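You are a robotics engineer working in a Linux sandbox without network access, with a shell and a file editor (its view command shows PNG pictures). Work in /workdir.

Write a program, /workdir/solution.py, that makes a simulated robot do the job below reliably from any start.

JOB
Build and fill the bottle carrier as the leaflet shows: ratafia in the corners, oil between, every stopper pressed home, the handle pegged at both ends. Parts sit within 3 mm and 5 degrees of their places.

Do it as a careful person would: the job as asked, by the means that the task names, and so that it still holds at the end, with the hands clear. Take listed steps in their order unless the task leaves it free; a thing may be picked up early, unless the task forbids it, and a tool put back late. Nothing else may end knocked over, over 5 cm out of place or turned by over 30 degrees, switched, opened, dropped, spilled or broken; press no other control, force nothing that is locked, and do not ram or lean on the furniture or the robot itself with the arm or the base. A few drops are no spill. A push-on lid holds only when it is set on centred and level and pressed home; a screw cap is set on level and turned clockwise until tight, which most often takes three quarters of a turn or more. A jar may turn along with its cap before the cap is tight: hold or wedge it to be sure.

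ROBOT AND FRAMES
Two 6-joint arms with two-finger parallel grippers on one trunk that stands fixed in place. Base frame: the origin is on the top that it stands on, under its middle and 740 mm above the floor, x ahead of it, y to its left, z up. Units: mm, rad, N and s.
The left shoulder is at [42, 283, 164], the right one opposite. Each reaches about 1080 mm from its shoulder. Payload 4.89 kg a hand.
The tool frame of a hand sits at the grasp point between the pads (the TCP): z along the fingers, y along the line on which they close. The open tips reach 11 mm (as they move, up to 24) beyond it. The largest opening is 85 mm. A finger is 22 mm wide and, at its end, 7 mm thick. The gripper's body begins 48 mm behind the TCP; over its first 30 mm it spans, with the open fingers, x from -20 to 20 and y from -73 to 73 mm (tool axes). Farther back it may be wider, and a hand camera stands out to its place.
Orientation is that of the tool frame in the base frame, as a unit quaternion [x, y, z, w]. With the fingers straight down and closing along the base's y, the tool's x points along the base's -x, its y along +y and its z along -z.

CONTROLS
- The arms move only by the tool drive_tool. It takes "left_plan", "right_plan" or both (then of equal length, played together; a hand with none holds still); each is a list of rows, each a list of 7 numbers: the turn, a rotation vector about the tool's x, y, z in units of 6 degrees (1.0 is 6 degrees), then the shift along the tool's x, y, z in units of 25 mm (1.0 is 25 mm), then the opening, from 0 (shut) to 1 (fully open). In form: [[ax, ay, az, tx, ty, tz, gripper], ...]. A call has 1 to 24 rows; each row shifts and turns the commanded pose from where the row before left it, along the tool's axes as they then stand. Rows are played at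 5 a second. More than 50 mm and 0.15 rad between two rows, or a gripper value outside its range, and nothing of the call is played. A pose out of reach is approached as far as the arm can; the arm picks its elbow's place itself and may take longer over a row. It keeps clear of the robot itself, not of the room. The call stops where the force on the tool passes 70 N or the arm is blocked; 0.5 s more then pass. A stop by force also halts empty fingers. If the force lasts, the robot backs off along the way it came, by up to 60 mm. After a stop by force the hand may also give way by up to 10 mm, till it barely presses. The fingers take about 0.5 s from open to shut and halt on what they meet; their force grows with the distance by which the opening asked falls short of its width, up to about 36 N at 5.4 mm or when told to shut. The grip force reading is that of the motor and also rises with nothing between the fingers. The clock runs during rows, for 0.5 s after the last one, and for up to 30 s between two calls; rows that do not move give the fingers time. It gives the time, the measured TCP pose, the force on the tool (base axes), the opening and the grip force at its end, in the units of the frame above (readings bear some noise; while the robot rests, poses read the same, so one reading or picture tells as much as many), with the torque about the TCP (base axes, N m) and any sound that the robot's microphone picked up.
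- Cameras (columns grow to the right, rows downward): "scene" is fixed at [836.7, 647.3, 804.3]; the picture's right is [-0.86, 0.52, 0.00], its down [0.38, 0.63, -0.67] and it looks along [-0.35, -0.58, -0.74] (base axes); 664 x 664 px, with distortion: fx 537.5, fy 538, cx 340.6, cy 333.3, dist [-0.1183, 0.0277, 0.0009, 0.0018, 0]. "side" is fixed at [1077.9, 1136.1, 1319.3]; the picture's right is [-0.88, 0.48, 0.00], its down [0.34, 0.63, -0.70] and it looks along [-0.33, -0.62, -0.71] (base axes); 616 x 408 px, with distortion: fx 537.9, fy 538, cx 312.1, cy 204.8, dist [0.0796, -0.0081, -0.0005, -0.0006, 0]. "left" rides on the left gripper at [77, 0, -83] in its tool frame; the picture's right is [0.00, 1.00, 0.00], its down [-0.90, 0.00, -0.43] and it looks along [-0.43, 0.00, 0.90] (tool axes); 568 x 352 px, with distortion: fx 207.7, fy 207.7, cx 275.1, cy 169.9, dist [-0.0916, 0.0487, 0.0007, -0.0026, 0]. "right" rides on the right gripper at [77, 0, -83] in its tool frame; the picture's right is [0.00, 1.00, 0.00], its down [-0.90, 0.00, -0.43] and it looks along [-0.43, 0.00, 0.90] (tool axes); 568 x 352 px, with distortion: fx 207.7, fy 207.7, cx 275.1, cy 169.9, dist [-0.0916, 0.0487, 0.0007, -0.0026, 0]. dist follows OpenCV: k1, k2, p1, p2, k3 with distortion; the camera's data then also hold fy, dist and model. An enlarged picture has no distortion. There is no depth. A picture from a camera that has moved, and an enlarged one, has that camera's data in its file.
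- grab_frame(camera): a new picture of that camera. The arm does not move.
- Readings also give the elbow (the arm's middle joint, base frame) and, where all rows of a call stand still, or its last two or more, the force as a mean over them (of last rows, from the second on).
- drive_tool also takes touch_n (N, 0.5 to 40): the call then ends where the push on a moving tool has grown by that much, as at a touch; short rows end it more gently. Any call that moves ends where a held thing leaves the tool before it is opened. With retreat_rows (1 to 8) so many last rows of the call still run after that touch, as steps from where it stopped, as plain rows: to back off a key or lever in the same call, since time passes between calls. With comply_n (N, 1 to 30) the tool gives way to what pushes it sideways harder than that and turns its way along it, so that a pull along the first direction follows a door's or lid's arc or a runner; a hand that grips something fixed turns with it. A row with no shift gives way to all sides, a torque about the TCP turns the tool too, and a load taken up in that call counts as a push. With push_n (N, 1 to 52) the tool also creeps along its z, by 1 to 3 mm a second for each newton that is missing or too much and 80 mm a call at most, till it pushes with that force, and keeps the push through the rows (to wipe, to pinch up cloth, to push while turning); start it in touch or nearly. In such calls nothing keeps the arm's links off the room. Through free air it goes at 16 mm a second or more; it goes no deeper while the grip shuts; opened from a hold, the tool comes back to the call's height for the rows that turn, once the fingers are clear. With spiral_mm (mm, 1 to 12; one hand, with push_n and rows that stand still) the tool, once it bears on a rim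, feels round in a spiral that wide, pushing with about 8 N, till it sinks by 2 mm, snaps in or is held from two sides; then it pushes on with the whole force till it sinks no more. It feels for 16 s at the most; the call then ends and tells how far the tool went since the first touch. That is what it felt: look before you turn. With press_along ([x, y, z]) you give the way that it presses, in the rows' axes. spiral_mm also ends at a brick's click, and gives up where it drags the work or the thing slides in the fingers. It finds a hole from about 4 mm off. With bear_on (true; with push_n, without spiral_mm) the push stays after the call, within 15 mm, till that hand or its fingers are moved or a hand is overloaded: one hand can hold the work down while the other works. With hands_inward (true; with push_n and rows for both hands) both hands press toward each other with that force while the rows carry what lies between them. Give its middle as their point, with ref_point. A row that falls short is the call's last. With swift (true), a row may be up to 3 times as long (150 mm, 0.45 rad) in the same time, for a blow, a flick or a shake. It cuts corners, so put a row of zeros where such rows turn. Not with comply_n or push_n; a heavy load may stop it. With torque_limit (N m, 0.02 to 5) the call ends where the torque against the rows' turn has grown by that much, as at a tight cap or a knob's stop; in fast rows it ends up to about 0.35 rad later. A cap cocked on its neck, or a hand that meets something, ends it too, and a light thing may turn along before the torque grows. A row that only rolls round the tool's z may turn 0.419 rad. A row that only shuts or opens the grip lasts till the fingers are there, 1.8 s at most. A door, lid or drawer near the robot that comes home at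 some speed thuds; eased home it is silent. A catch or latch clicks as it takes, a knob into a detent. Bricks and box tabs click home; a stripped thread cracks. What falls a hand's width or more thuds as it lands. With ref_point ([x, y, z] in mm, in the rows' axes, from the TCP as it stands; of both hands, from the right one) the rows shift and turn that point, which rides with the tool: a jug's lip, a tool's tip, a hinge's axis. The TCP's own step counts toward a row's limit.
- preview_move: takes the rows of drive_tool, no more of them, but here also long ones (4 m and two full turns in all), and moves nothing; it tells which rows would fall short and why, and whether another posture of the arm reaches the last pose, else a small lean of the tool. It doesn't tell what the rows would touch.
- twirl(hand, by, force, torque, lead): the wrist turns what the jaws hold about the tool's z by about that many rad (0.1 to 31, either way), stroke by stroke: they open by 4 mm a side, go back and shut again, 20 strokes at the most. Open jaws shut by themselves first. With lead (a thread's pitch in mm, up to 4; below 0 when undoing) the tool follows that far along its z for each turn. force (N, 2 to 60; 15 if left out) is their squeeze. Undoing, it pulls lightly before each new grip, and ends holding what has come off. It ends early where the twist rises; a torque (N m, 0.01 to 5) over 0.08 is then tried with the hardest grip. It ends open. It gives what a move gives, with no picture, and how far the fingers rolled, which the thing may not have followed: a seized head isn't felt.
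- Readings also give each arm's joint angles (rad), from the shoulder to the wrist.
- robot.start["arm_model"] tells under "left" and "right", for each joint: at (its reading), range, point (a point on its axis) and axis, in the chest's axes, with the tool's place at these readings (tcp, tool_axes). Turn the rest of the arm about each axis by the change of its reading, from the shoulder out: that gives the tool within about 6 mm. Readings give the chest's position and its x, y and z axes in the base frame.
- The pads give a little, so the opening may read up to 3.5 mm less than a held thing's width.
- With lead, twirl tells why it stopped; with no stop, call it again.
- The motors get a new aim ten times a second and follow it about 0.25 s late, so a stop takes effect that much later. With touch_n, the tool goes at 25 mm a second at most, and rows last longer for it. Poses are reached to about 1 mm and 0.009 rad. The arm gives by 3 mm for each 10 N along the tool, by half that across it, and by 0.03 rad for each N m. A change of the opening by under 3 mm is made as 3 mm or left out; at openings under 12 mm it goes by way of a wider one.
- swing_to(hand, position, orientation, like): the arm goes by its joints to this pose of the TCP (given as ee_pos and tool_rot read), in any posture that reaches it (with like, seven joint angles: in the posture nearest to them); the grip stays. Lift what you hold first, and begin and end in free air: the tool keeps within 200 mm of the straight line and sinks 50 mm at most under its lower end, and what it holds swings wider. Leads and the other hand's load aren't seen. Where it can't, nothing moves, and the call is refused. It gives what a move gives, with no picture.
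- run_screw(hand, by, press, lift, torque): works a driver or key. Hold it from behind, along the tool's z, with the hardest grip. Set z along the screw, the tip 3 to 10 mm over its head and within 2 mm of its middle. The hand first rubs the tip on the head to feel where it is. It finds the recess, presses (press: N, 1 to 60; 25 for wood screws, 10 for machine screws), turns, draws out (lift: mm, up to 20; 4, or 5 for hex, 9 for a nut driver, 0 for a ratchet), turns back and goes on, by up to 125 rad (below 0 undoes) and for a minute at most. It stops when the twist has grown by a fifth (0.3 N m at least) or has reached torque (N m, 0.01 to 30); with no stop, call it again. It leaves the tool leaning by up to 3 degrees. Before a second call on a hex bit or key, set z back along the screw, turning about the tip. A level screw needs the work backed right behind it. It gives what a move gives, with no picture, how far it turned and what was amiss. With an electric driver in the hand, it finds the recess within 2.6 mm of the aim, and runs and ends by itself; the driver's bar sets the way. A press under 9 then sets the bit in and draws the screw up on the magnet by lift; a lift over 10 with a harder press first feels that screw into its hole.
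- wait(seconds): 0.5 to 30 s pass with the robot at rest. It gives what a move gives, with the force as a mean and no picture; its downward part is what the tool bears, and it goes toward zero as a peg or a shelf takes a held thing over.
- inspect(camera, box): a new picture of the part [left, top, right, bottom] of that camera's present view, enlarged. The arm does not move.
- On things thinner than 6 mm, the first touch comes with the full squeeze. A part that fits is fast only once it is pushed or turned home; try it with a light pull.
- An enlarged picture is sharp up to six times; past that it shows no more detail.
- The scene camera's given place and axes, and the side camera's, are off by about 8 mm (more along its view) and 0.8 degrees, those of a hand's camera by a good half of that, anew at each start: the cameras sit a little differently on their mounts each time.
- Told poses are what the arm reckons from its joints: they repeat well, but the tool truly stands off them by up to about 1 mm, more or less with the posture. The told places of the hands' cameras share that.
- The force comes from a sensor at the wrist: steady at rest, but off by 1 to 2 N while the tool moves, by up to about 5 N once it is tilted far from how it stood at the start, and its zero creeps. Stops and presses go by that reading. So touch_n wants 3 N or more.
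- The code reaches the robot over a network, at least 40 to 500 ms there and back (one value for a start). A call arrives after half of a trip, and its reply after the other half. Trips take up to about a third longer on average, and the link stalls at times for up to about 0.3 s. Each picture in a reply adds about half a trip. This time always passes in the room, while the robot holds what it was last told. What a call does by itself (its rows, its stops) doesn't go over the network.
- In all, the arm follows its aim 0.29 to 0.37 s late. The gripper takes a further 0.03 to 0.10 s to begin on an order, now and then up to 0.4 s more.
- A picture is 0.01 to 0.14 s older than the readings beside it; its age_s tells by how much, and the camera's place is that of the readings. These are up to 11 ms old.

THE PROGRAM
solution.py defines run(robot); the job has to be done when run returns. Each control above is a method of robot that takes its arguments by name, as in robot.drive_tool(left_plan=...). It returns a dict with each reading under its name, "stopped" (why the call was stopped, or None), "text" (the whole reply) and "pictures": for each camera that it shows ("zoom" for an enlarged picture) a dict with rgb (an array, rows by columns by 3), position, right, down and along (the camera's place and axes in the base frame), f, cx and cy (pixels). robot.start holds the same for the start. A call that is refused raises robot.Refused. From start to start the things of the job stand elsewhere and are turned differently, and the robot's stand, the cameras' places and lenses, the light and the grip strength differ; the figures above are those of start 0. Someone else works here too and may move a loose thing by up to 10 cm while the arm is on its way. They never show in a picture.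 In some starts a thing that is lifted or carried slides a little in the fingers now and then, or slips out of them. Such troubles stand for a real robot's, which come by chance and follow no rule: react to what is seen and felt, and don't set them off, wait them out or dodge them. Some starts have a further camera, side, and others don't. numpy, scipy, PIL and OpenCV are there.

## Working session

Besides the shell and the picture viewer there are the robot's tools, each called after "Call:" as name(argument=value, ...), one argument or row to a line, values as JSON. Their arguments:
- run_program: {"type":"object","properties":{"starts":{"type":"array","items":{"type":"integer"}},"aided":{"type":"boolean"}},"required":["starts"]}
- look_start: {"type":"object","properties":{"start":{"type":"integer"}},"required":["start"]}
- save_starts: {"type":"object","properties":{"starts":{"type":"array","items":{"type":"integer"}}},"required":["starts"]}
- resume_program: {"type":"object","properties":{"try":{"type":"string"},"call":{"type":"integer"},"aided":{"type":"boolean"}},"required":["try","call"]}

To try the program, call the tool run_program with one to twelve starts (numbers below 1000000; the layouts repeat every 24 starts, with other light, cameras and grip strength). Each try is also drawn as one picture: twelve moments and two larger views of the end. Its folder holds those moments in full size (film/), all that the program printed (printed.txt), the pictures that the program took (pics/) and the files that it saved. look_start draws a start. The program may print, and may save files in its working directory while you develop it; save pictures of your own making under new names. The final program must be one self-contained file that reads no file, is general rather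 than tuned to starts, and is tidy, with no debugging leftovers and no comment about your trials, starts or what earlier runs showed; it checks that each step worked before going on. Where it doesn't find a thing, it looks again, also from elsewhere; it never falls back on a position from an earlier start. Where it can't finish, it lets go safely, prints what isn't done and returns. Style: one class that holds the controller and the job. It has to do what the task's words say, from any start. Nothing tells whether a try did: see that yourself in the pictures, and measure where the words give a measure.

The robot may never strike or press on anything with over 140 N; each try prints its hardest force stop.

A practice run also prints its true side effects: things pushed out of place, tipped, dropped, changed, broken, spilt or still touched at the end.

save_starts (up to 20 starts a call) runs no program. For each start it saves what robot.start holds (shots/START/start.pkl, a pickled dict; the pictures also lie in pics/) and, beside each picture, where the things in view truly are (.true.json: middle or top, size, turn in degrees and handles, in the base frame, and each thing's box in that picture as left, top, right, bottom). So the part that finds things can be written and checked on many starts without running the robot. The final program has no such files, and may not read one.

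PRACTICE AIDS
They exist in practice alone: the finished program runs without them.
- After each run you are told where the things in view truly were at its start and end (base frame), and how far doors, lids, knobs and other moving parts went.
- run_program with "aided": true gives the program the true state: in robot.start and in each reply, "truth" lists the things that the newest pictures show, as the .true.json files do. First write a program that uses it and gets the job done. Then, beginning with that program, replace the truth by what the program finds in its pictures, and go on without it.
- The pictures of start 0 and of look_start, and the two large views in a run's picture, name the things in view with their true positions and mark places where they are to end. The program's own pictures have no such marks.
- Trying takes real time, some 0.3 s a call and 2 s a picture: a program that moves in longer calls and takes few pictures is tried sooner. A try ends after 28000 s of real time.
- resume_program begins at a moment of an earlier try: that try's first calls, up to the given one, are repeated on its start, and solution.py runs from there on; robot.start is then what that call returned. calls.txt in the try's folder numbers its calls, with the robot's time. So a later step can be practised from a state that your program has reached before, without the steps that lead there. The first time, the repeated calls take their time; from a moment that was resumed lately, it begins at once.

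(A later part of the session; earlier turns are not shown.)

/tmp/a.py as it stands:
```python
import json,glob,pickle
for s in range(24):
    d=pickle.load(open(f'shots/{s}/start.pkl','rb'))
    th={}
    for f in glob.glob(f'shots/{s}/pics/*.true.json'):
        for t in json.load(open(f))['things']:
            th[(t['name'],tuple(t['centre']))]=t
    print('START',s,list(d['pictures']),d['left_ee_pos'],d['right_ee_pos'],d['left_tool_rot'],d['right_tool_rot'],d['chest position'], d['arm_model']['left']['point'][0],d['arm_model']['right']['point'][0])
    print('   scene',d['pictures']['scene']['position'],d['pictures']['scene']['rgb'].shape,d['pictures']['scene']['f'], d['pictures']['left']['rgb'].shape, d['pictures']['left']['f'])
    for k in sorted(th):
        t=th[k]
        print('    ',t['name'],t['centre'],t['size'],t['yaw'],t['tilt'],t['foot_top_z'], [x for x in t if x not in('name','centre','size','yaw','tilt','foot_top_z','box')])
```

```bash
cd /workdir; python3 -c "
from PIL import Image
for g in range(4):
    W=Image.new('RGB',(664*3,664*2))
    for i in range(6):
        im=Image.open(f'shots/{g*6+i}/pics/000_scene.png').convert('RGB')
        W.paste(im,((i%3)*664,(i//3)*664))
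    W.save(f'/tmp/m{g}.png')
"
```

```text
(no output)
```

View /tmp/m0.png

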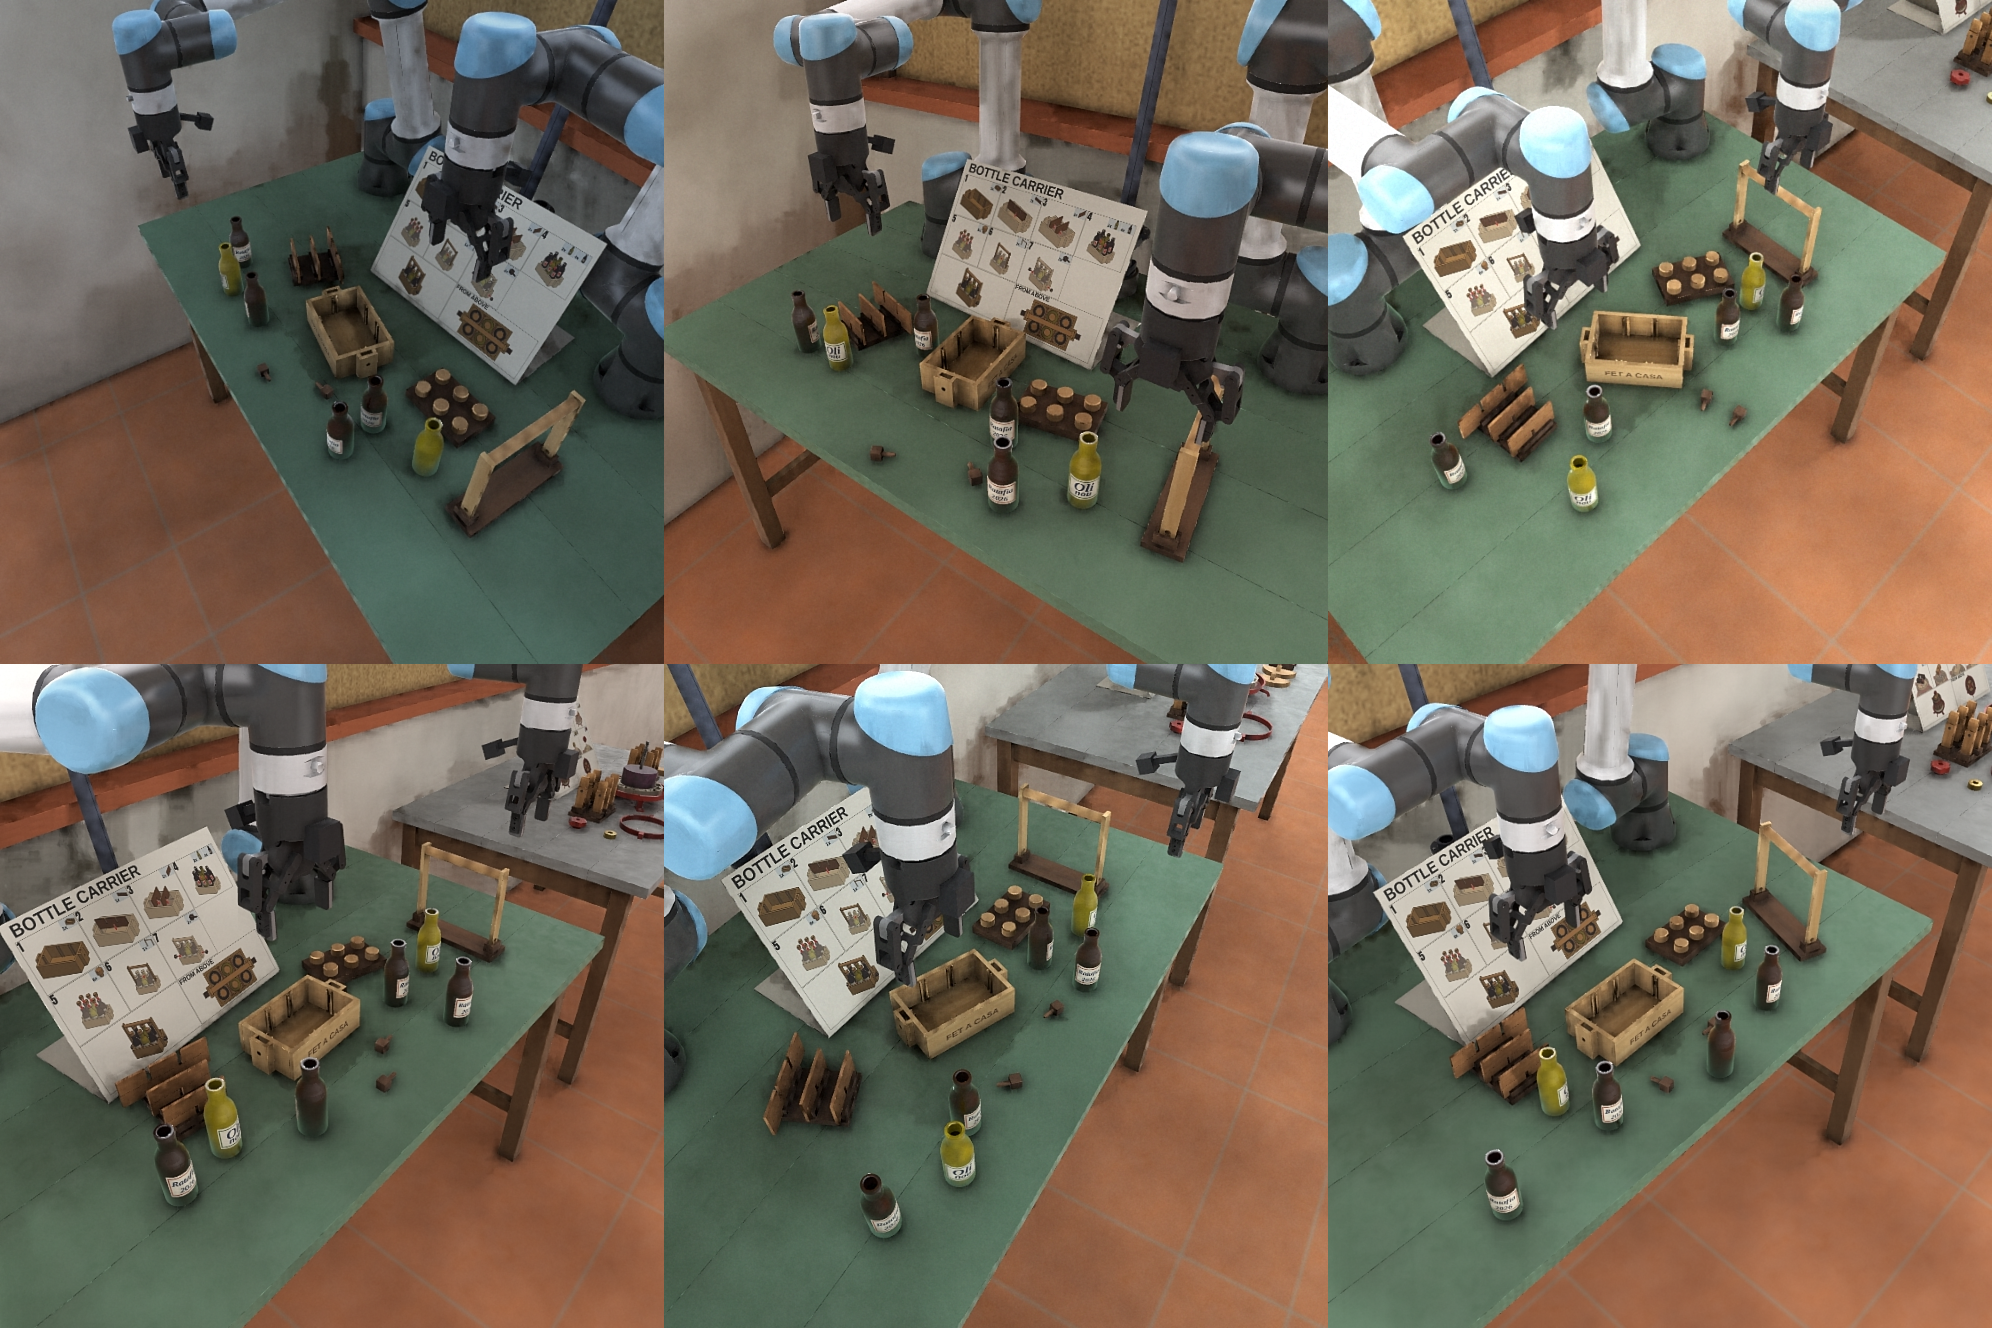

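```bash
cd /workdir; mkdir -p dev; cat > dev/lay.py <<'E'
import json,glob,pickle,cv2,numpy as np
def things(s):
    th={}
    for f in glob.glob(f'/workdir/shots/{s}/pics/*.true.json'):
        for t in json.load(open(f))['things']:
            th[(t['name'],tuple(t['centre']))]=t
    return list(th.values())
if __name__=='__main__':
  W=np.full((6*230,4*480,3),255,np.uint8)
  for s in range(24):
    d=pickle.load(open(f'shots/{s}/start.pkl','rb'))
    ox,oy=(s%4)*480,(s//4)*230
    P=lambda x,y:(int(ox+240+y*0.42),int(oy+(x-220)*0.42))
    cv2.rectangle(W,(ox,oy),(ox+480,oy+230),(0,0,0))
    cv2.putText(W,str(s)+('' if 'side' in d['pictures'] else ' noside'),(ox+5,oy+20),0,0.6,(0,0,0))
    for t in things(s):
        c=t['centre'];a=np.radians(t['yaw']);u=np.array([np.cos(a),np.sin(a)]);v=np.array([-u[1],u[0]])
        col={'small oil bottle':(0,180,180),'small ratafia bottle':(0,0,120),'handle peg':(255,0,0)}.get(t['name'],(0,100,0))
        if 'bottle' in t['name'] and 'small' in t['name'] or 'cork' in t['name']: cv2.circle(W,P(*c[:2]),int(t['size'][0]*.21),col,-1)
        else:
            pts=[P(*(c[:2]+u*i*t['size'][0]/2+v*j*t['size'][1]/2)) for i,j in((1,1),(1,-1),(-1,-1),(-1,1))]
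            cv2.polylines(W,[np.array(pts)],True,col,1)
            if 'peg' in t['name']: cv2.line(W,P(*c[:2]),P(*(c[:2]+u*40)),col)
    print(s,d['pictures']['scene']['position'],len(things(s)),[ (t['name'],t['tilt']) for t in things(s) if t['tilt']],[ (t['centre'][:2],t['yaw']) for t in things(s) if 'wooden' in t['name']],set(tuple(t['size']) for t in things(s))==set(tuple(t['size']) for t in things(0)))
  cv2.imwrite('/tmp/lay.png',W)
E
python3 dev/lay.py
cat > solution.py <<'E'
import numpy as np, cv2
def run(robot):
    def save(n,r,k='zoom'):
        cv2.imwrite(n+'.png',r['pictures'][k]['rgb'][:,:,::-1])
    r=robot.inspect(camera='scene',box=[260,150,490,380]); save('z0',r); print(r['text']); print({k:v for k,v in r['pictures']['zoom'].items() if k!='rgb'}, r['pictures']['zoom']['rgb'].shape)
    r=robot.inspect(camera='scene',box=[275,160,385,270]); save('z1',r)
    r=robot.inspect(camera='scene',box=[375,180,485,290]); save('z2',r)
    r=robot.inspect(camera='scene',box=[265,220,395,330]); save('z3',r)
    r=robot.inspect(camera='scene',box=[340,260,450,370]); save('z4',r)
    r=robot.inspect(camera='scene',box=[250,300,370,420]); save('z5',r)
    r=robot.inspect(camera='scene',box=[160,260,270,370]); save('z6',r)
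    r=robot.inspect(camera='scene',box=[190,420,330,500]); save('z7',r)
    r=robot.inspect(camera='scene',box=[460,420,580,570]); save('z8',r)
    r=robot.drive_tool(left_plan=[[0,0,0,0,0,-1,1]]); print(r['text'],list(r), list(r['pictures']))
E
```

```text
0 [836.7 647.3 804.3] 16 [] [([457.0, 30.0], 80.0)] True
1 [1078.1  480.7  709. ] 16 [] [([416.0, -70.0], 6.0)] True
2 [1092.7 -683.6 1174.6] 16 [] [([448.0, -91.0], -141.0)] True
3 [ 999.5 -494.9  686.4] 16 [] [([438.0, 37.0], 93.0)] True
4 [ 854.4 -602.9  820.2] 16 [] [([435.0, -54.0], 67.0)] True
5 [1197.5 -699.3 1003.2] 16 [] [([466.0, -29.0], 92.0)] True
6 [ 919.6 -418.5  881.1] 16 [] [([473.0, -54.0], 87.0)] True
7 [1015.5  494.   782.1] 16 [] [([420.0, 2.0], 88.0)] True
8 [996.  624.7 730.5] 16 [] [([483.0, -8.0], 73.0)] True
9 [1038.2  532.4  768.6] 16 [] [([430.0, -53.0], 80.0)] True
10 [1215.8  763.   911.5] 16 [('carrier handle', 5)] [([469.0, -5.0], 87.0)] True
11 [-19.7 126.8 895.5] 16 [] [([432.0, -25.0], 93.0)] True
12 [ 867.  -599.9  703. ] 16 [] [([449.0, 38.0], 109.0)] True
13 [ 939.3 -296.4  966.5] 16 [] [([412.0, 37.0], 97.0)] True
14 [1100.7 -530.1  657.7] 16 [] [([465.0, -20.0], 86.0)] True
15 [-140.3 -438.3  901.2] 16 [] [([190.0, 0.0], -90.0)] True
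16 [1304.6  840.6  849.2] 16 [] [([444.0, 62.0], 93.0)] True
17 [ 992.6 -497.8  751.3] 16 [] [([381.0, -17.0], 102.0)] True
18 [1041.   522.9  654.7] 16 [] [([447.0, -127.0], 87.0)] True
19 [974.3 409.  865.4] 16 [] [([431.0, -102.0], 64.0)] True
20 [1219.5  771.5  920.3] 16 [] [([432.0, -19.0], 71.0)] True
21 [893.7 479.2 820. ] 16 [] [([470.0, -47.0], 85.0)] True
22 [970.3 460.  764.1] 16 [] [([429.0, -46.0], 91.0)] True
23 [ 961.7 -424.7  892.2] 16 [] [([453.0, -32.0], 91.0)] True
```

View /tmp/lay.png

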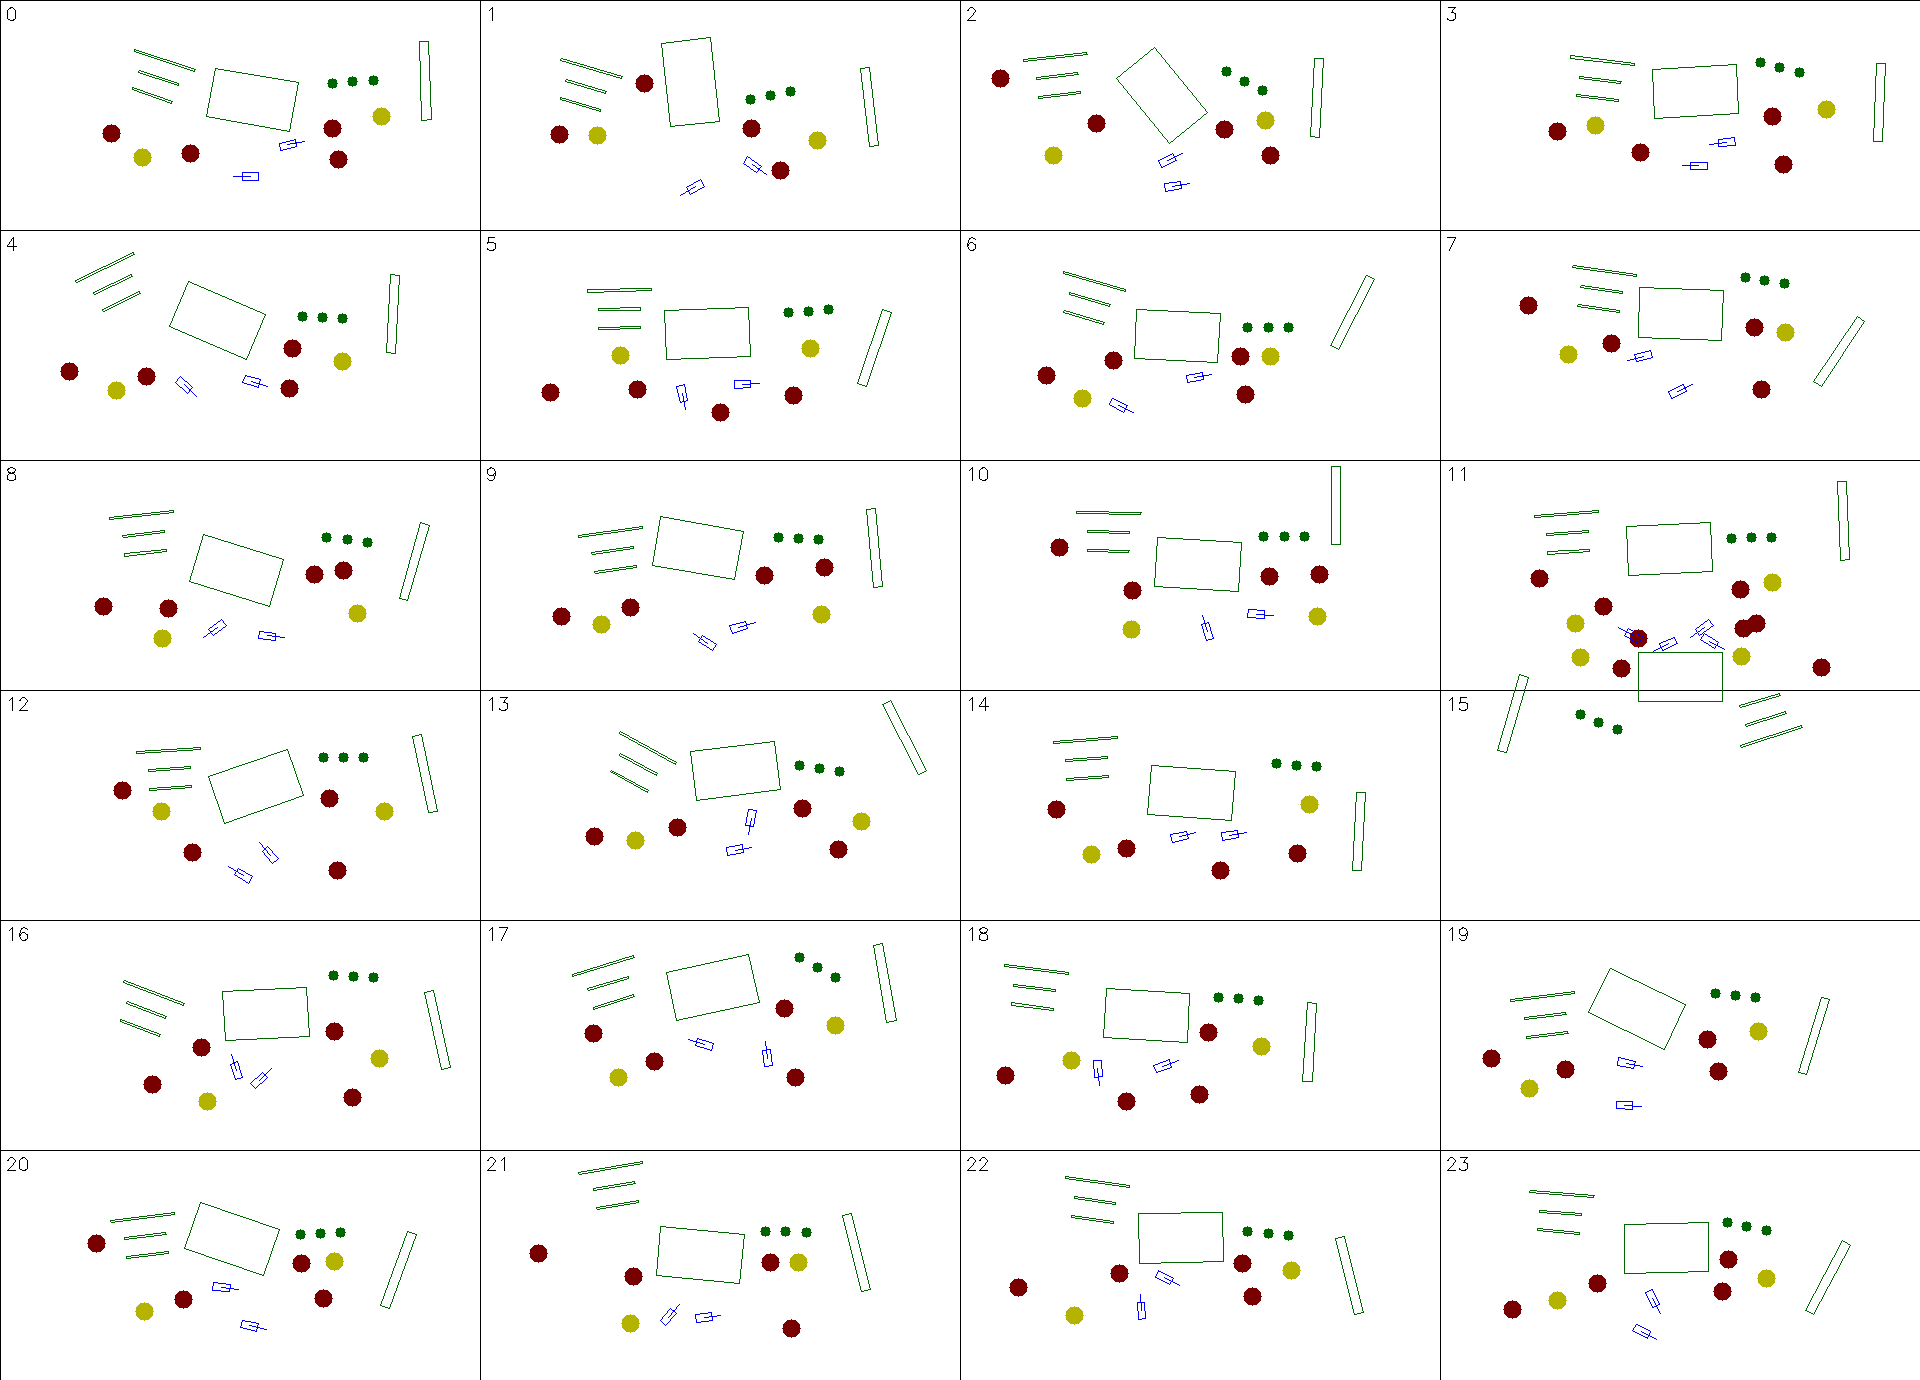

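Call:
run_program(
  starts=[1],
  aided=true,
)

```text
start 1: the program ran to its end; ended at 8 s after 10 calls; force stops 0; side effects: none; picture: runs/003_start1/film.png
truly, at the start (base frame, mm): wooden bottle carrier middle [416.0, -70.0, 29.0], turned 6.0 degrees; long divider middle [383.0, -306.0, 37.0], turned 73.0 degrees; short divider middle [469.0, -332.0, 37.0], turned 73.0 degrees; short divider middle [426.0, -319.0, 37.0], turned 73.0 degrees; small ratafia bottle middle [419.0, -180.0, 63.0], turned 90.0 degrees; small oil bottle middle [542.0, -291.0, 63.0], turned 114.0 degrees; small ratafia bottle middle [541.0, -382.0, 63.0], turned -135.0 degrees; small ratafia bottle middle [527.0, 74.0, 63.0], turned 106.0 degrees; small oil bottle middle [554.0, 233.0, 63.0], turned 118.0 degrees; small ratafia bottle middle [627.0, 144.0, 63.0], turned 111.0 degrees; carrier handle middle [474.0, 356.0, 100.0], turned -173.0 degrees; handle peg middle [665.0, -59.0, 9.0], turned -60.0 degrees; handle peg middle [612.0, 77.0, 9.0], turned 55.0 degrees; cork stopper middle [457.0, 73.0, 21.0], turned 101.0 degrees; cork stopper middle [447.0, 120.0, 21.0], turned 101.0 degrees; cork stopper middle [438.0, 167.0, 21.0], turned 101.0 degrees
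truly, at the end (base frame, mm): wooden bottle carrier middle [416.0, -70.0, 29.0], turned 6.0 degrees; long divider middle [383.0, -306.0, 37.0], turned 73.0 degrees; short divider middle [469.0, -332.0, 37.0], turned 73.0 degrees; short divider middle [426.0, -319.0, 37.0], turned 73.0 degrees; small ratafia bottle middle [419.0, -180.0, 63.0], turned 90.0 degrees; small oil bottle middle [542.0, -291.0, 63.0], turned 114.0 degrees; small ratafia bottle middle [541.0, -382.0, 63.0], turned -135.0 degrees; small ratafia bottle middle [527.0, 74.0, 63.0], turned 106.0 degrees; small oil bottle middle [554.0, 233.0, 63.0], turned 118.0 degrees; small ratafia bottle middle [627.0, 144.0, 63.0], turned 111.0 degrees; carrier handle middle [474.0, 356.0, 100.0], turned -173.0 degrees; handle peg middle [665.0, -59.0, 9.0], turned -60.0 degrees; handle peg middle [612.0, 77.0, 9.0], turned 55.0 degrees; cork stopper middle [457.0, 73.0, 21.0], turned 101.0 degrees; cork stopper middle [447.0, 120.0, 21.0], turned 101.0 degrees; cork stopper middle [438.0, 167.0, 21.0], turned 101.0 degrees
2.84 times; it has an f, cx and cy of its own
{'position': array([1078.1,  480.7,  709. ]), 'right': array([-0.5805,  0.8142,  0.    ]), 'down': array([ 0.4833,  0.3446, -0.8048]), 'along': array([-0.6553, -0.4672, -0.5936]), 'f': 1746.3, 'cx': 232.5, 'cy': 530.0, 'age_s': 0.041} (664, 664, 3)
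t: 7.8
left_ee_pos: [600.4, 336.9, 284.1]
left_tool_rot: [0.001, 1.0, 0.001, 0.0]
left_force: [-0.2, -0.3, -0.2]
left_torque: [0.03, -0.02, -0.02]
left_width: 85.3
left_grasp_force: 0.0
left_joint angles: [-0.094, 0.101, 0.0, 1.627, 1.728, 1.573, -0.096]
left_elbow: [102.9, 417.0, 587.2]
right_ee_pos: [514.9, -222.7, 303.6]
right_tool_rot: [0.001, 1.0, 0.0, 0.0]
right_force: [-0.4, 0.2, 0.2]
right_torque: [-0.03, -0.06, 0.01]
right_width: 85.3
right_grasp_force: 0.0
right_joint angles: [0.136, -0.03, 0.0, 1.71, 1.682, 1.571, 0.136]
right_elbow: [46.9, -415.0, 589.0]
left joints allow a turn about the tool's z of: [2.967, -3.142]
chest position: [0.1, 0.0, 164.0]
chest axes: [[1.0, 0.0, 0.0], [0.0, 1.0, 0.0], [0.0, 0.0, 1.0]] ['stopped', 'text', 't', 'left_ee_pos', 'left_tool_rot', 'left_force', 'left_torque', 'left_width', 'left_grasp_force', 'left_joint angles', 'left_elbow', 'right_ee_pos', 'right_tool_rot', 'right_force', 'right_torque', 'right_width', 'right_grasp_force', 'right_joint angles', 'right_elbow', "left joints allow a turn about the tool's z of", 'chest position', 'chest axes', 'truth', 'pictures'] []
```

```bash
cd /workdir; ls runs/003_start1 runs/003_start1/pics; cat runs/003_start1/calls.txt | head -20; python3 /tmp/a.py 2>/dev/null| grep -A18 "START 15"; python3 -c "
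import pickle
d=pickle.load(open('shots/15/start.pkl','rb'));print(d['text']);print(d['arm_model'])
from PIL import Image
W=Image.new('RGB',(664*3,664*2))
for i in range(6):
    W.paste(Image.open(f'runs/003_start1/z{[0,1,2,3,4,5][i]}.png'),((i%3)*664,(i//3)*664))
W.save('/tmp/z.png')
W=Image.new('RGB',(664*2+568,704))
W.paste(Image.open('shots/15/pics/000_scene.png'),(0,0))
W.paste(Image.open('shots/15/pics/000_side.png'),(664,0))
W.paste(Image.open('shots/15/pics/000_left.png'),(664*2,0))
W.paste(Image.open('shots/15/pics/000_right.png'),(664*2,352))
W.save('/tmp/s15.png')
"
```

```text
runs/003_start1:
calls.txt
film
film.png
pics
printed.txt
solution.py
z0.png
z1.png
z2.png
z3.png
z4.png
z5.png
z6.png
z7.png
z8.png

runs/003_start1/pics:
000_left.json
000_left.png
000_right.json
000_right.png
000_scene.json
000_scene.png
000_side.json
000_side.png
001_zoom.json
001_zoom.png
002_zoom.json
002_zoom.png
003_zoom.json
003_zoom.png
004_zoom.json
004_zoom.png
005_zoom.json
005_zoom.png
006_zoom.json
006_zoom.png
007_zoom.json
007_zoom.png
008_zoom.json
008_zoom.png
010_zoom.json
010_zoom.png
1 0.3 s inspect
2 1.0 s inspect
3 1.7 s inspect
4 2.5 s inspect
5 3.2 s inspect
6 4.0 s inspect
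7 4.7 s inspect
8 5.3 s inspect
9 6.2 s inspect
10 7.8 s drive_tool
START 15 ['scene', 'right', 'left', 'side'] [559.9, 35.7, 308.6] [283.1, -266.3, 326.0] [0.0, 1.0, 0.0, 0.0] [0.0, 1.0, 0.0, -0.001] [0.1, -0.0, 164.1] [60.0, 420.0, 0.0] [60.0, -420.0, 0.0]
   scene [-140.3 -438.3  901.2] (664, 664, 3) 583.0 (352, 568, 3) 207.7
     carrier handle [277.0, -398.0, 100.0] [187.0, 22.0, 175.0] -16.0 0 [12.0, 187.0] []
     cork stopper [279.0, -238.0, 21.0] [27.0, 27.0, 29.0] -112.0 0 [6.0, 35.0] []
     cork stopper [297.0, -194.0, 21.0] [27.0, 27.0, 29.0] -112.0 0 [6.0, 35.0] []
     cork stopper [315.0, -149.0, 21.0] [27.0, 27.0, 29.0] -112.0 0 [6.0, 35.0] []
     handle peg [71.0, 58.0, 9.0] [39.0, 18.0, 18.0] -55.0 0 [0.0, 18.0] []
     handle peg [91.0, -111.0, 9.0] [39.0, 18.0, 18.0] -119.0 0 [0.0, 18.0] []
     long divider [331.0, 218.0, 37.0] [153.0, 5.0, 50.0] -72.0 0 [12.0, 62.0] []
     short divider [245.0, 191.0, 37.0] [100.0, 5.0, 50.0] -72.0 0 [12.0, 62.0] []
     short divider [288.0, 205.0, 37.0] [100.0, 5.0, 50.0] -72.0 0 [12.0, 62.0] []
     small oil bottle [141.0, 147.0, 63.0] [44.0, 44.0, 125.0] -22.0 0 [0.0, 125.0] []
     small oil bottle [142.0, -238.0, 63.0] [44.0, 44.0, 125.0] -36.0 0 [0.0, 125.0] []
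     small ratafia bottle [21.0, -182.0, 63.0] [44.0, 44.0, 125.0] -86.0 0 [0.0, 125.0] []
     small ratafia bottle [62.0, 181.0, 63.0] [44.0, 44.0, 125.0] -112.0 0 [0.0, 125.0] []
     small ratafia bottle [167.0, 336.0, 63.0] [44.0, 44.0, 125.0] -52.0 0 [0.0, 125.0] []
     small ratafia bottle [168.0, -140.0, 63.0] [44.0, 44.0, 125.0] -97.0 0 [0.0, 125.0] []
     wooden bottle carrier [190.0, 0.0, 29.0] [200.0, 117.0, 58.0] -90.0 0 [0.0, 58.0] []
START 16 ['scene', 'right', 'left', 'side'] [526.2, 374.3, 276.2] [542.3, -142.8, 291.7] [-0.001, 1.0, 0.0, 0.001] [0.0, 1.0, 0.0, 0.0] [0.1, -0.0, 164.1] [60.0, 420.0, 0.0] [60.0, -420.0, 0.0]
t: 0.0
left_ee_pos: [559.9, 35.7, 308.6]
left_tool_rot: [0.0, 1.0, 0.0, 0.0]
left_force: [0.0, 0.0, 0.0]
left_torque: [0.0, 0.0, 0.0]
left_width: 85.3
left_grasp_force: 0.1
left_joint angles: [0.442, 0.298, 0.0, 1.323, 1.621, 1.571, 0.442]
left_elbow: [170.1, 360.0, 569.9]
right_ee_pos: [283.1, -266.3, 326.0]
right_tool_rot: [0.0, 1.0, 0.0, -0.001]
right_force: [0.0, 0.0, 0.0]
right_torque: [0.0, 0.0, 0.0]
right_width: 85.3
right_grasp_force: 0.1
right_joint angles: [0.086, -0.634, 0.0, 2.046, 1.412, 1.571, 0.086]
right_elbow: [-191.2, -435.2, 507.0]
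chest position: [0.1, -0.0, 164.1]
chest axes: [[1.0, 0.0004, 0.0], [-0.0004, 1.0, 0.0], [0.0, 0.0, 1.0]]
{'left': {'at': [0.44157, 0.29775, 0.0, 1.32296, 1.62124, 1.57097, 0.44139], 'range': [[-2.96706, 2.96706], [-1.65806, 1.95477], [0.0, 0.0], [0.03491, 2.86234], [-1.15192, 4.76475], [-2.96706, 2.96706], [-3.05433, 3.05433]], 'point': [[60.0, 420.0, 0.0], [1.0, 295.2, 0.0], [1.0, 295.2, 0.0], [169.8, 360.4, 406.3], [523.7, 193.1, 386.8], [469.5, 78.3, 386.8], [559.9, 35.5, 286.8]], 'axis': [[0.0, 0.0, -1.0], [0.4273, 0.9041, 0.0], [0.0, 0.0, 0.0], [0.4273, 0.9041, 0.0], [-0.4273, -0.9041, 0.0], [0.9041, -0.4273, 0.0006], [-0.0006, 0.0002, 1.0]], 'slides': [False, False, False, False, False, False, False], 'tcp': [560.0, 35.5, 144.8], 'tool_axes': [[-1.0, 0.0001, -0.0006], [0.0001, 1.0, -0.0002], [0.0006, -0.0002, -1.0]]}, 'right': {'at': [0.08587, -0.63268, 0.0, 2.04605, 1.41145, 1.57062, 0.08587], 'range': [[-2.96706, 2.96706], [-1.65806, 1.95477], [0.0, 0.0], [0.03491, 2.86234], [-1.15192, 4.76475], [-2.96706, 2.96706], [-3.05433, 3.05433]], 'point': [[60.0, -420.0, 0.0], [48.2, -282.5, 0.0], [48.2, -282.5, 0.0], [-191.0, -434.6, 342.8], [194.7, -401.4, 404.2], [183.9, -274.9, 404.2], [283.3, -266.3, 304.0]], 'axis': [[0.0, 0.0, 1.0], [-0.0857, 0.9963, 0.0], [0.0, 0.0, 0.0], [-0.0857, 0.9963, 0.0], [0.0857, -0.9963, 0.0], [-0.9963, -0.0857, 0.002], [-0.002, 0.0, -1.0]], 'slides': [False, False, False, False, False, False, False], 'tcp': [283.0, -266.3, 162.0], 'tool_axes': [[-1.0, 0.0, 0.002], [0.0, 1.0, 0.0], [-0.002, 0.0, -1.0]]}}
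```

View /tmp/z.png

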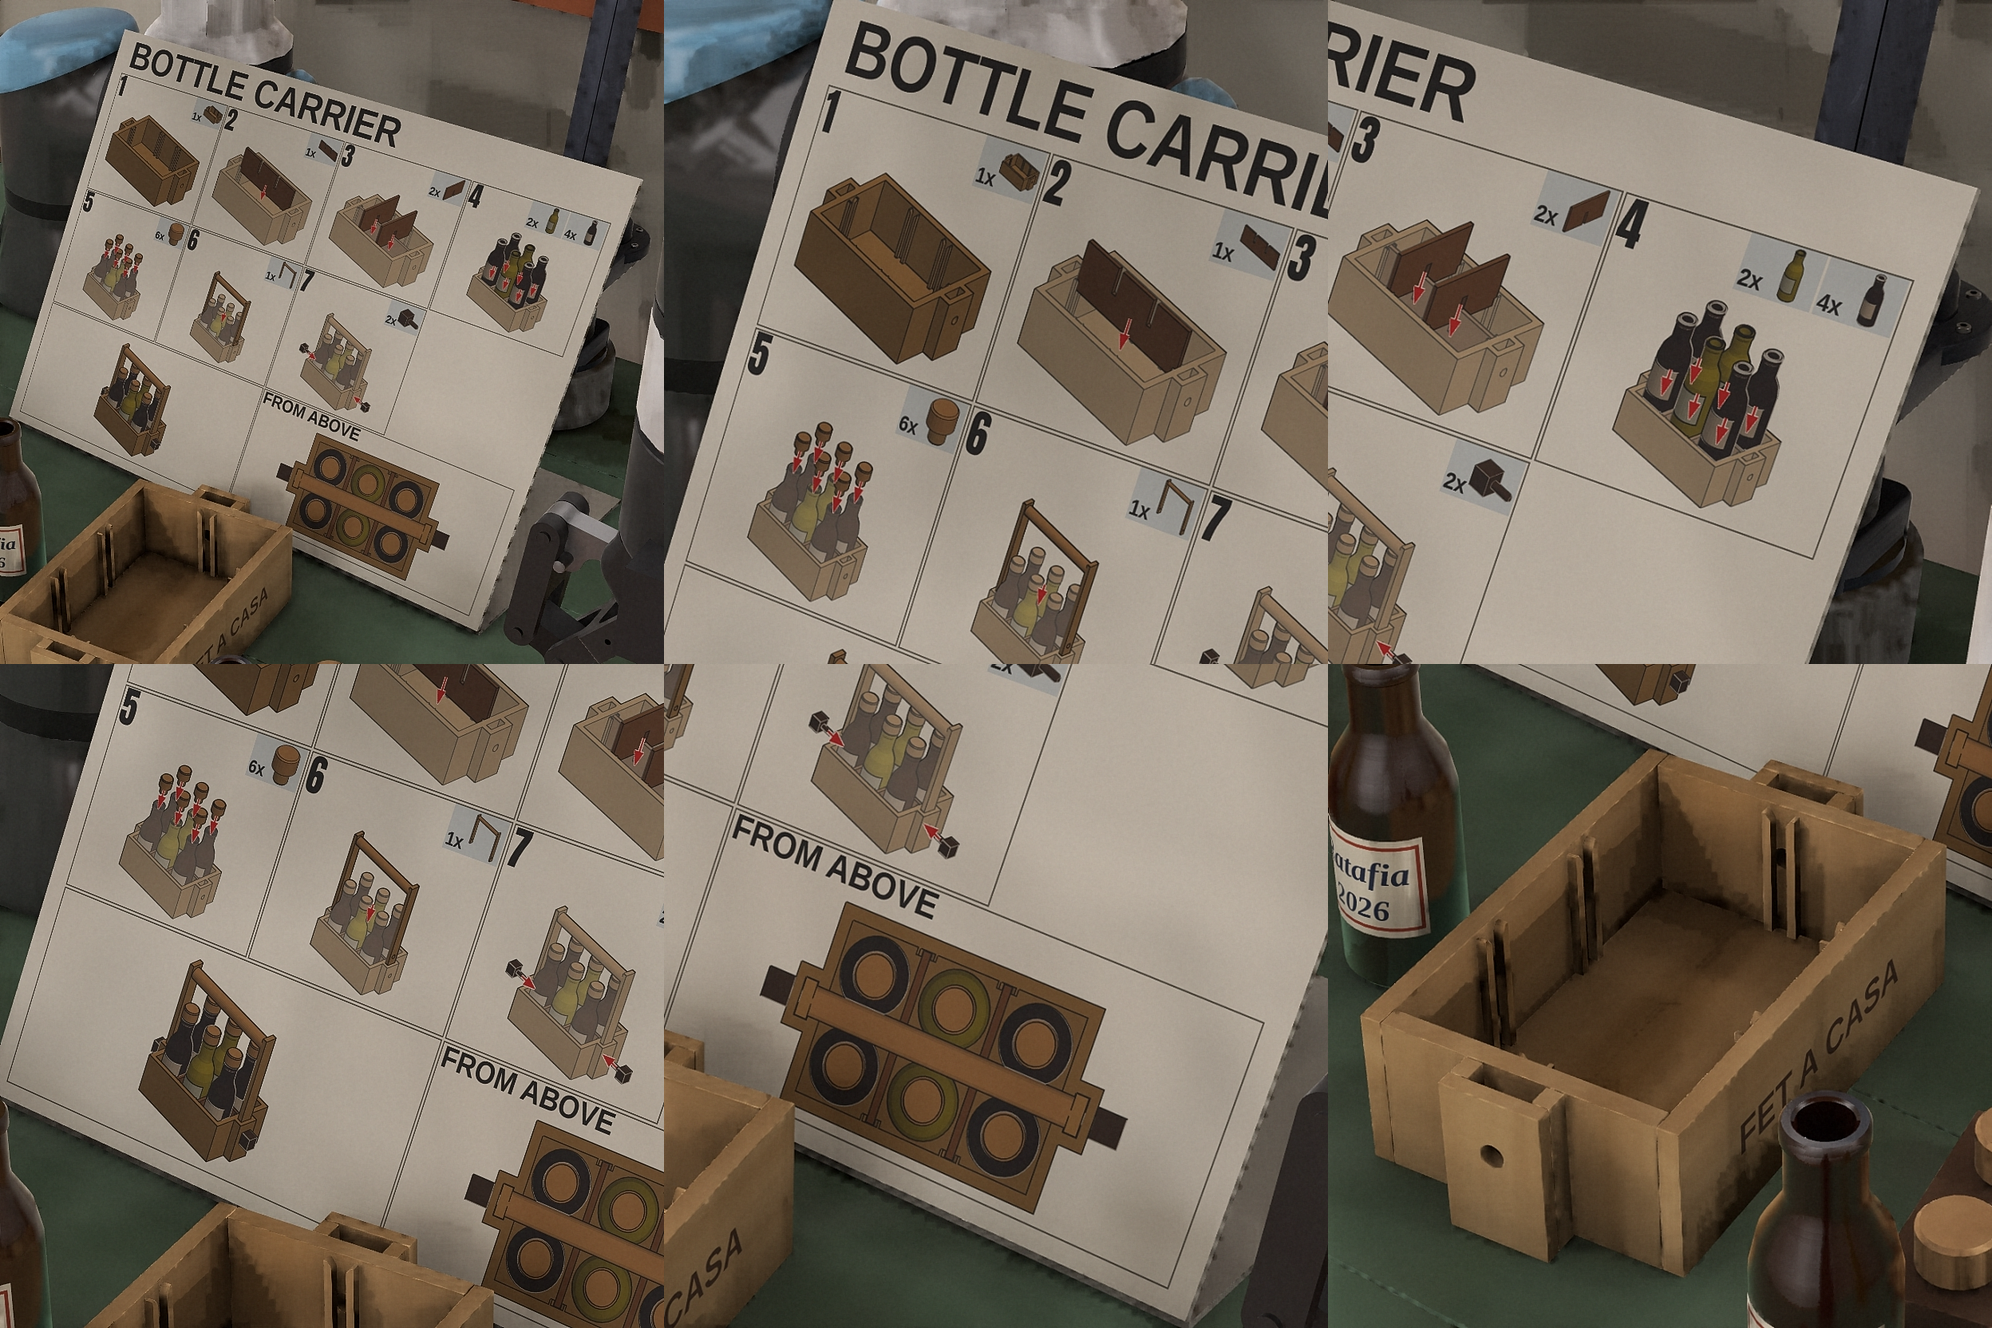

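View /tmp/s15.png

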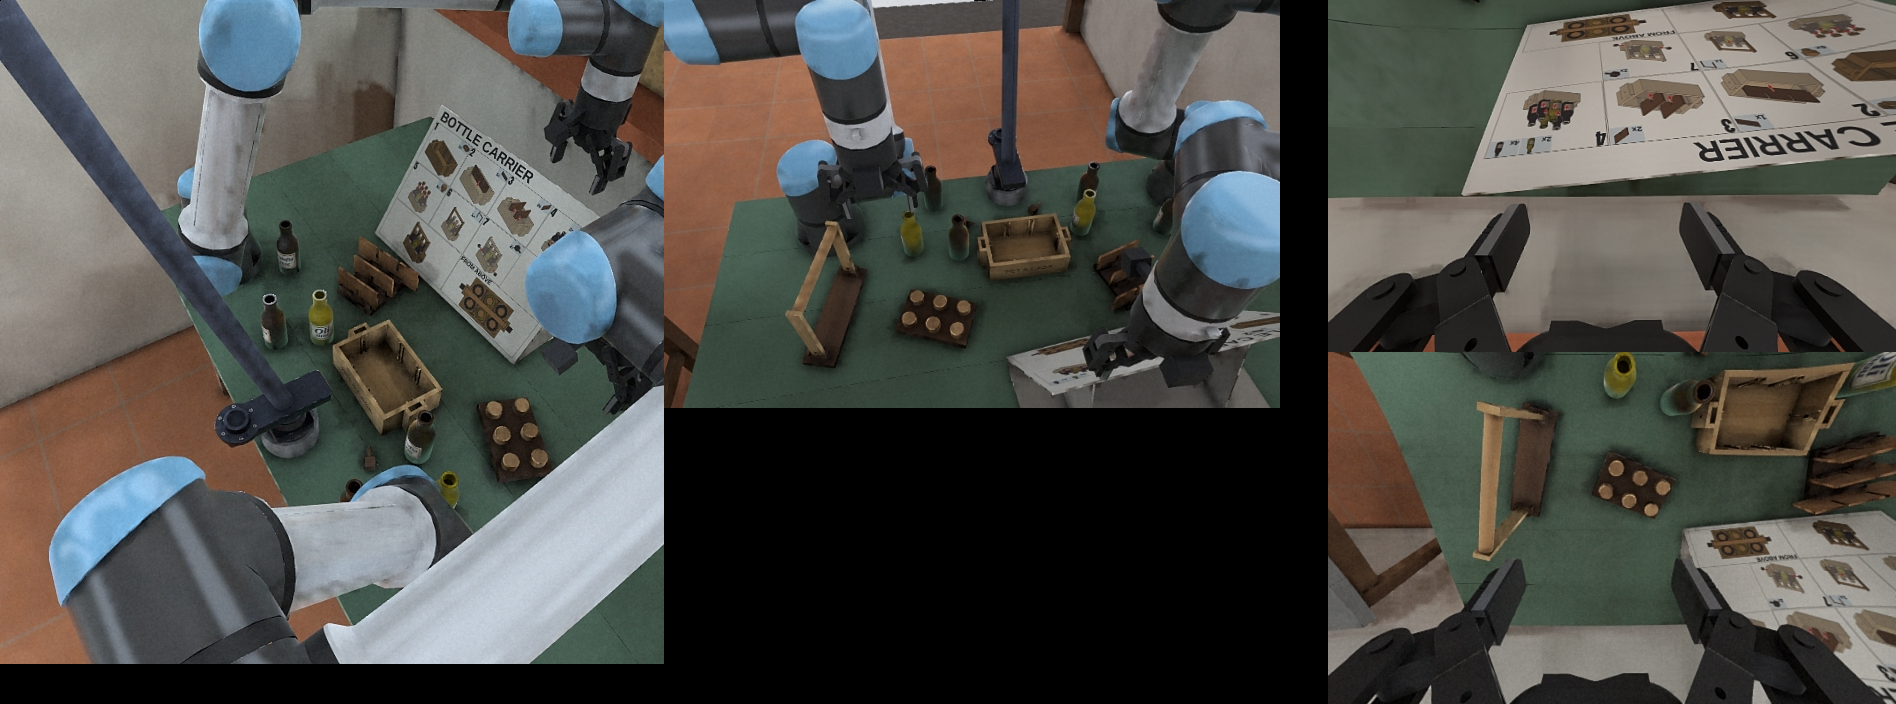

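```bash
cd /workdir; python3 -c "
from PIL import Image
W=Image.new('RGB',(330*6,330*3))
for i in range(18):
    im=Image.open(f'shots/{6+i}/pics/000_scene.png').convert('RGB').resize((330,330),Image.LANCZOS)
    W.paste(im,((i%6)*330,(i//6)*330))
W.save('/tmp/m.png')
"
cat > dev/probe_lib.py <<'E'
import numpy as np, cv2, pickle, time
from scipy.spatial.transform import Rotation as Rot
DOWN=np.diag([-1.,1,-1])
def rz(a): return Rot.from_rotvec([0,0,a]).as_matrix()
def ry(a): return Rot.from_rotvec([0,a,0]).as_matrix()
def rx(a): return Rot.from_rotvec([a,0,0]).as_matrix()
CAM_P=np.array([77.,0,-83]); CAM_T=np.arctan2(.43,.9028)
CAM_R=np.array([[0,1,0],[-np.cos(CAM_T),0,-np.sin(CAM_T)],[-np.sin(CAM_T),0,np.cos(CAM_T)]]).T
def ori(yaw,tilt=0):
    "yaw: heading of the tool's -x; tilt>0 swings the fingers towards that heading"
    return rz(yaw)@DOWN@ry(-tilt)
class P:
    def __init__(s,robot):
        s.robot=robot; s.r=robot.start; s.g={'left':1.,'right':1.}; s.log=[]
    def pose(s,h): return np.array(s.r[h+'_ee_pos']),Rot.from_quat(s.r[h+'_tool_rot']).as_matrix()
    def rows(s,p0,R0,p1,R1,g,step=45,n=None):
        w=Rot.from_matrix(R0.T@R1).as_rotvec()
        n=n or max(1,int(np.ceil(max(np.linalg.norm(p1-p0)/step,np.linalg.norm(w)/.14))))
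        out=[];R=R0
        for i in range(n):
            out.append([*(w/n/np.radians(6)),*(R.T@(p1-p0)/n/25),g]); R=R@Rot.from_rotvec(w/n).as_matrix()
        return [[float(x) for x in r] for r in out]
    def go(s,h,p=None,R=None,g=None,step=45,say=False,**kw):
        p0,R0=s.pose(h)
        p=p0 if p is None else np.array(p,float); R=R0 if R is None else R
        if g is not None: s.g[h]=g
        rows=s.rows(p0,R0,p,R,s.g[h],step)
        for i in range(0,len(rows),24):
            t=time.time()
            s.r=s.robot.drive_tool(**{h+'_plan':rows[i:i+24]},**kw)
            if s.r['stopped']: break
        p1,R1=s.pose(h)
        if say or s.r['stopped']: print(h,'t',s.r['t'],'real %.1f'%(time.time()-t),'rows',len(rows),'to',p.round(1),'err',(p1-p).round(1),np.degrees(Rot.from_matrix(R1@R.T).as_rotvec()).round(2),'F',s.r[h+'_force'],'T',s.r[h+'_torque'],'w',s.r[h+'_width'],s.r[h+'_grasp_force'],s.r['stopped'],list(s.r['pictures']),[l for l in s.r['text'].split('\n') if not l.startswith(('t:','left','right','chest'))])
        return s.r
    def aim(s,h,target,dist,yaw,tilt,**kw):
        R=ori(yaw,tilt); along=R@CAM_R[:,2]
        p=np.array(target)-along*dist-R@CAM_P
        return s.go(h,p,R,**kw)
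    def shot(s,h,name,box=None,hand=None):
        t=time.time()
        r=s.robot.grab_frame(camera=h) if box is None else s.robot.inspect(camera=h,box=[int(b) for b in box])
        pic=dict(r['pictures'][h if box is None else 'zoom']); pic['name']=name; pic['cam']=h
        pic['read']={k:v for k,v in s.r.items() if k not in('pictures','truth')}; pic['truth']=r.get('truth')
        s.log.append(pic); cv2.imwrite(name+'.png',pic['rgb'][:,:,::-1])
        print('shot',name,pic['rgb'].shape,pic['f'],pic['cx'],pic['cy'],'%.1f s'%(time.time()-t),len(r))
        return pic
    def dump(s): pickle.dump(s.log,open('log.pkl','wb'))
E
cat dev/probe_lib.py > solution.py; cat >> solution.py <<'E'
def run(robot):
    s=P(robot); D=np.radians
    s.go('right',[450,-560,400],say=True)
    C=np.array([457,30,40.]); Z=[133,20,417,260]
    s.go('left',[450,100,330],say=True)
    for i,(yaw,tilt,dist) in enumerate([(0,-25,300),(0,0,300),(80,-25,330),(80,10,300),(-100,10,300),(-100,-25,330),(170,10,300),(30,-45,380)]):
        s.aim('left',C,dist,D(yaw),D(tilt),say=True); s.go('left',say=True)
        s.shot('left',f'c{i}'); s.shot('left',f'c{i}z',[175,108,375,232])
        if i==6: s.go('left',[450,100,330],ori(D(80)))
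    s.shot('left','sq',[175,70,375,270]);s.shot('left','big',[0,0,568,352])
    s.dump()
E
```

```text
(no output)
```

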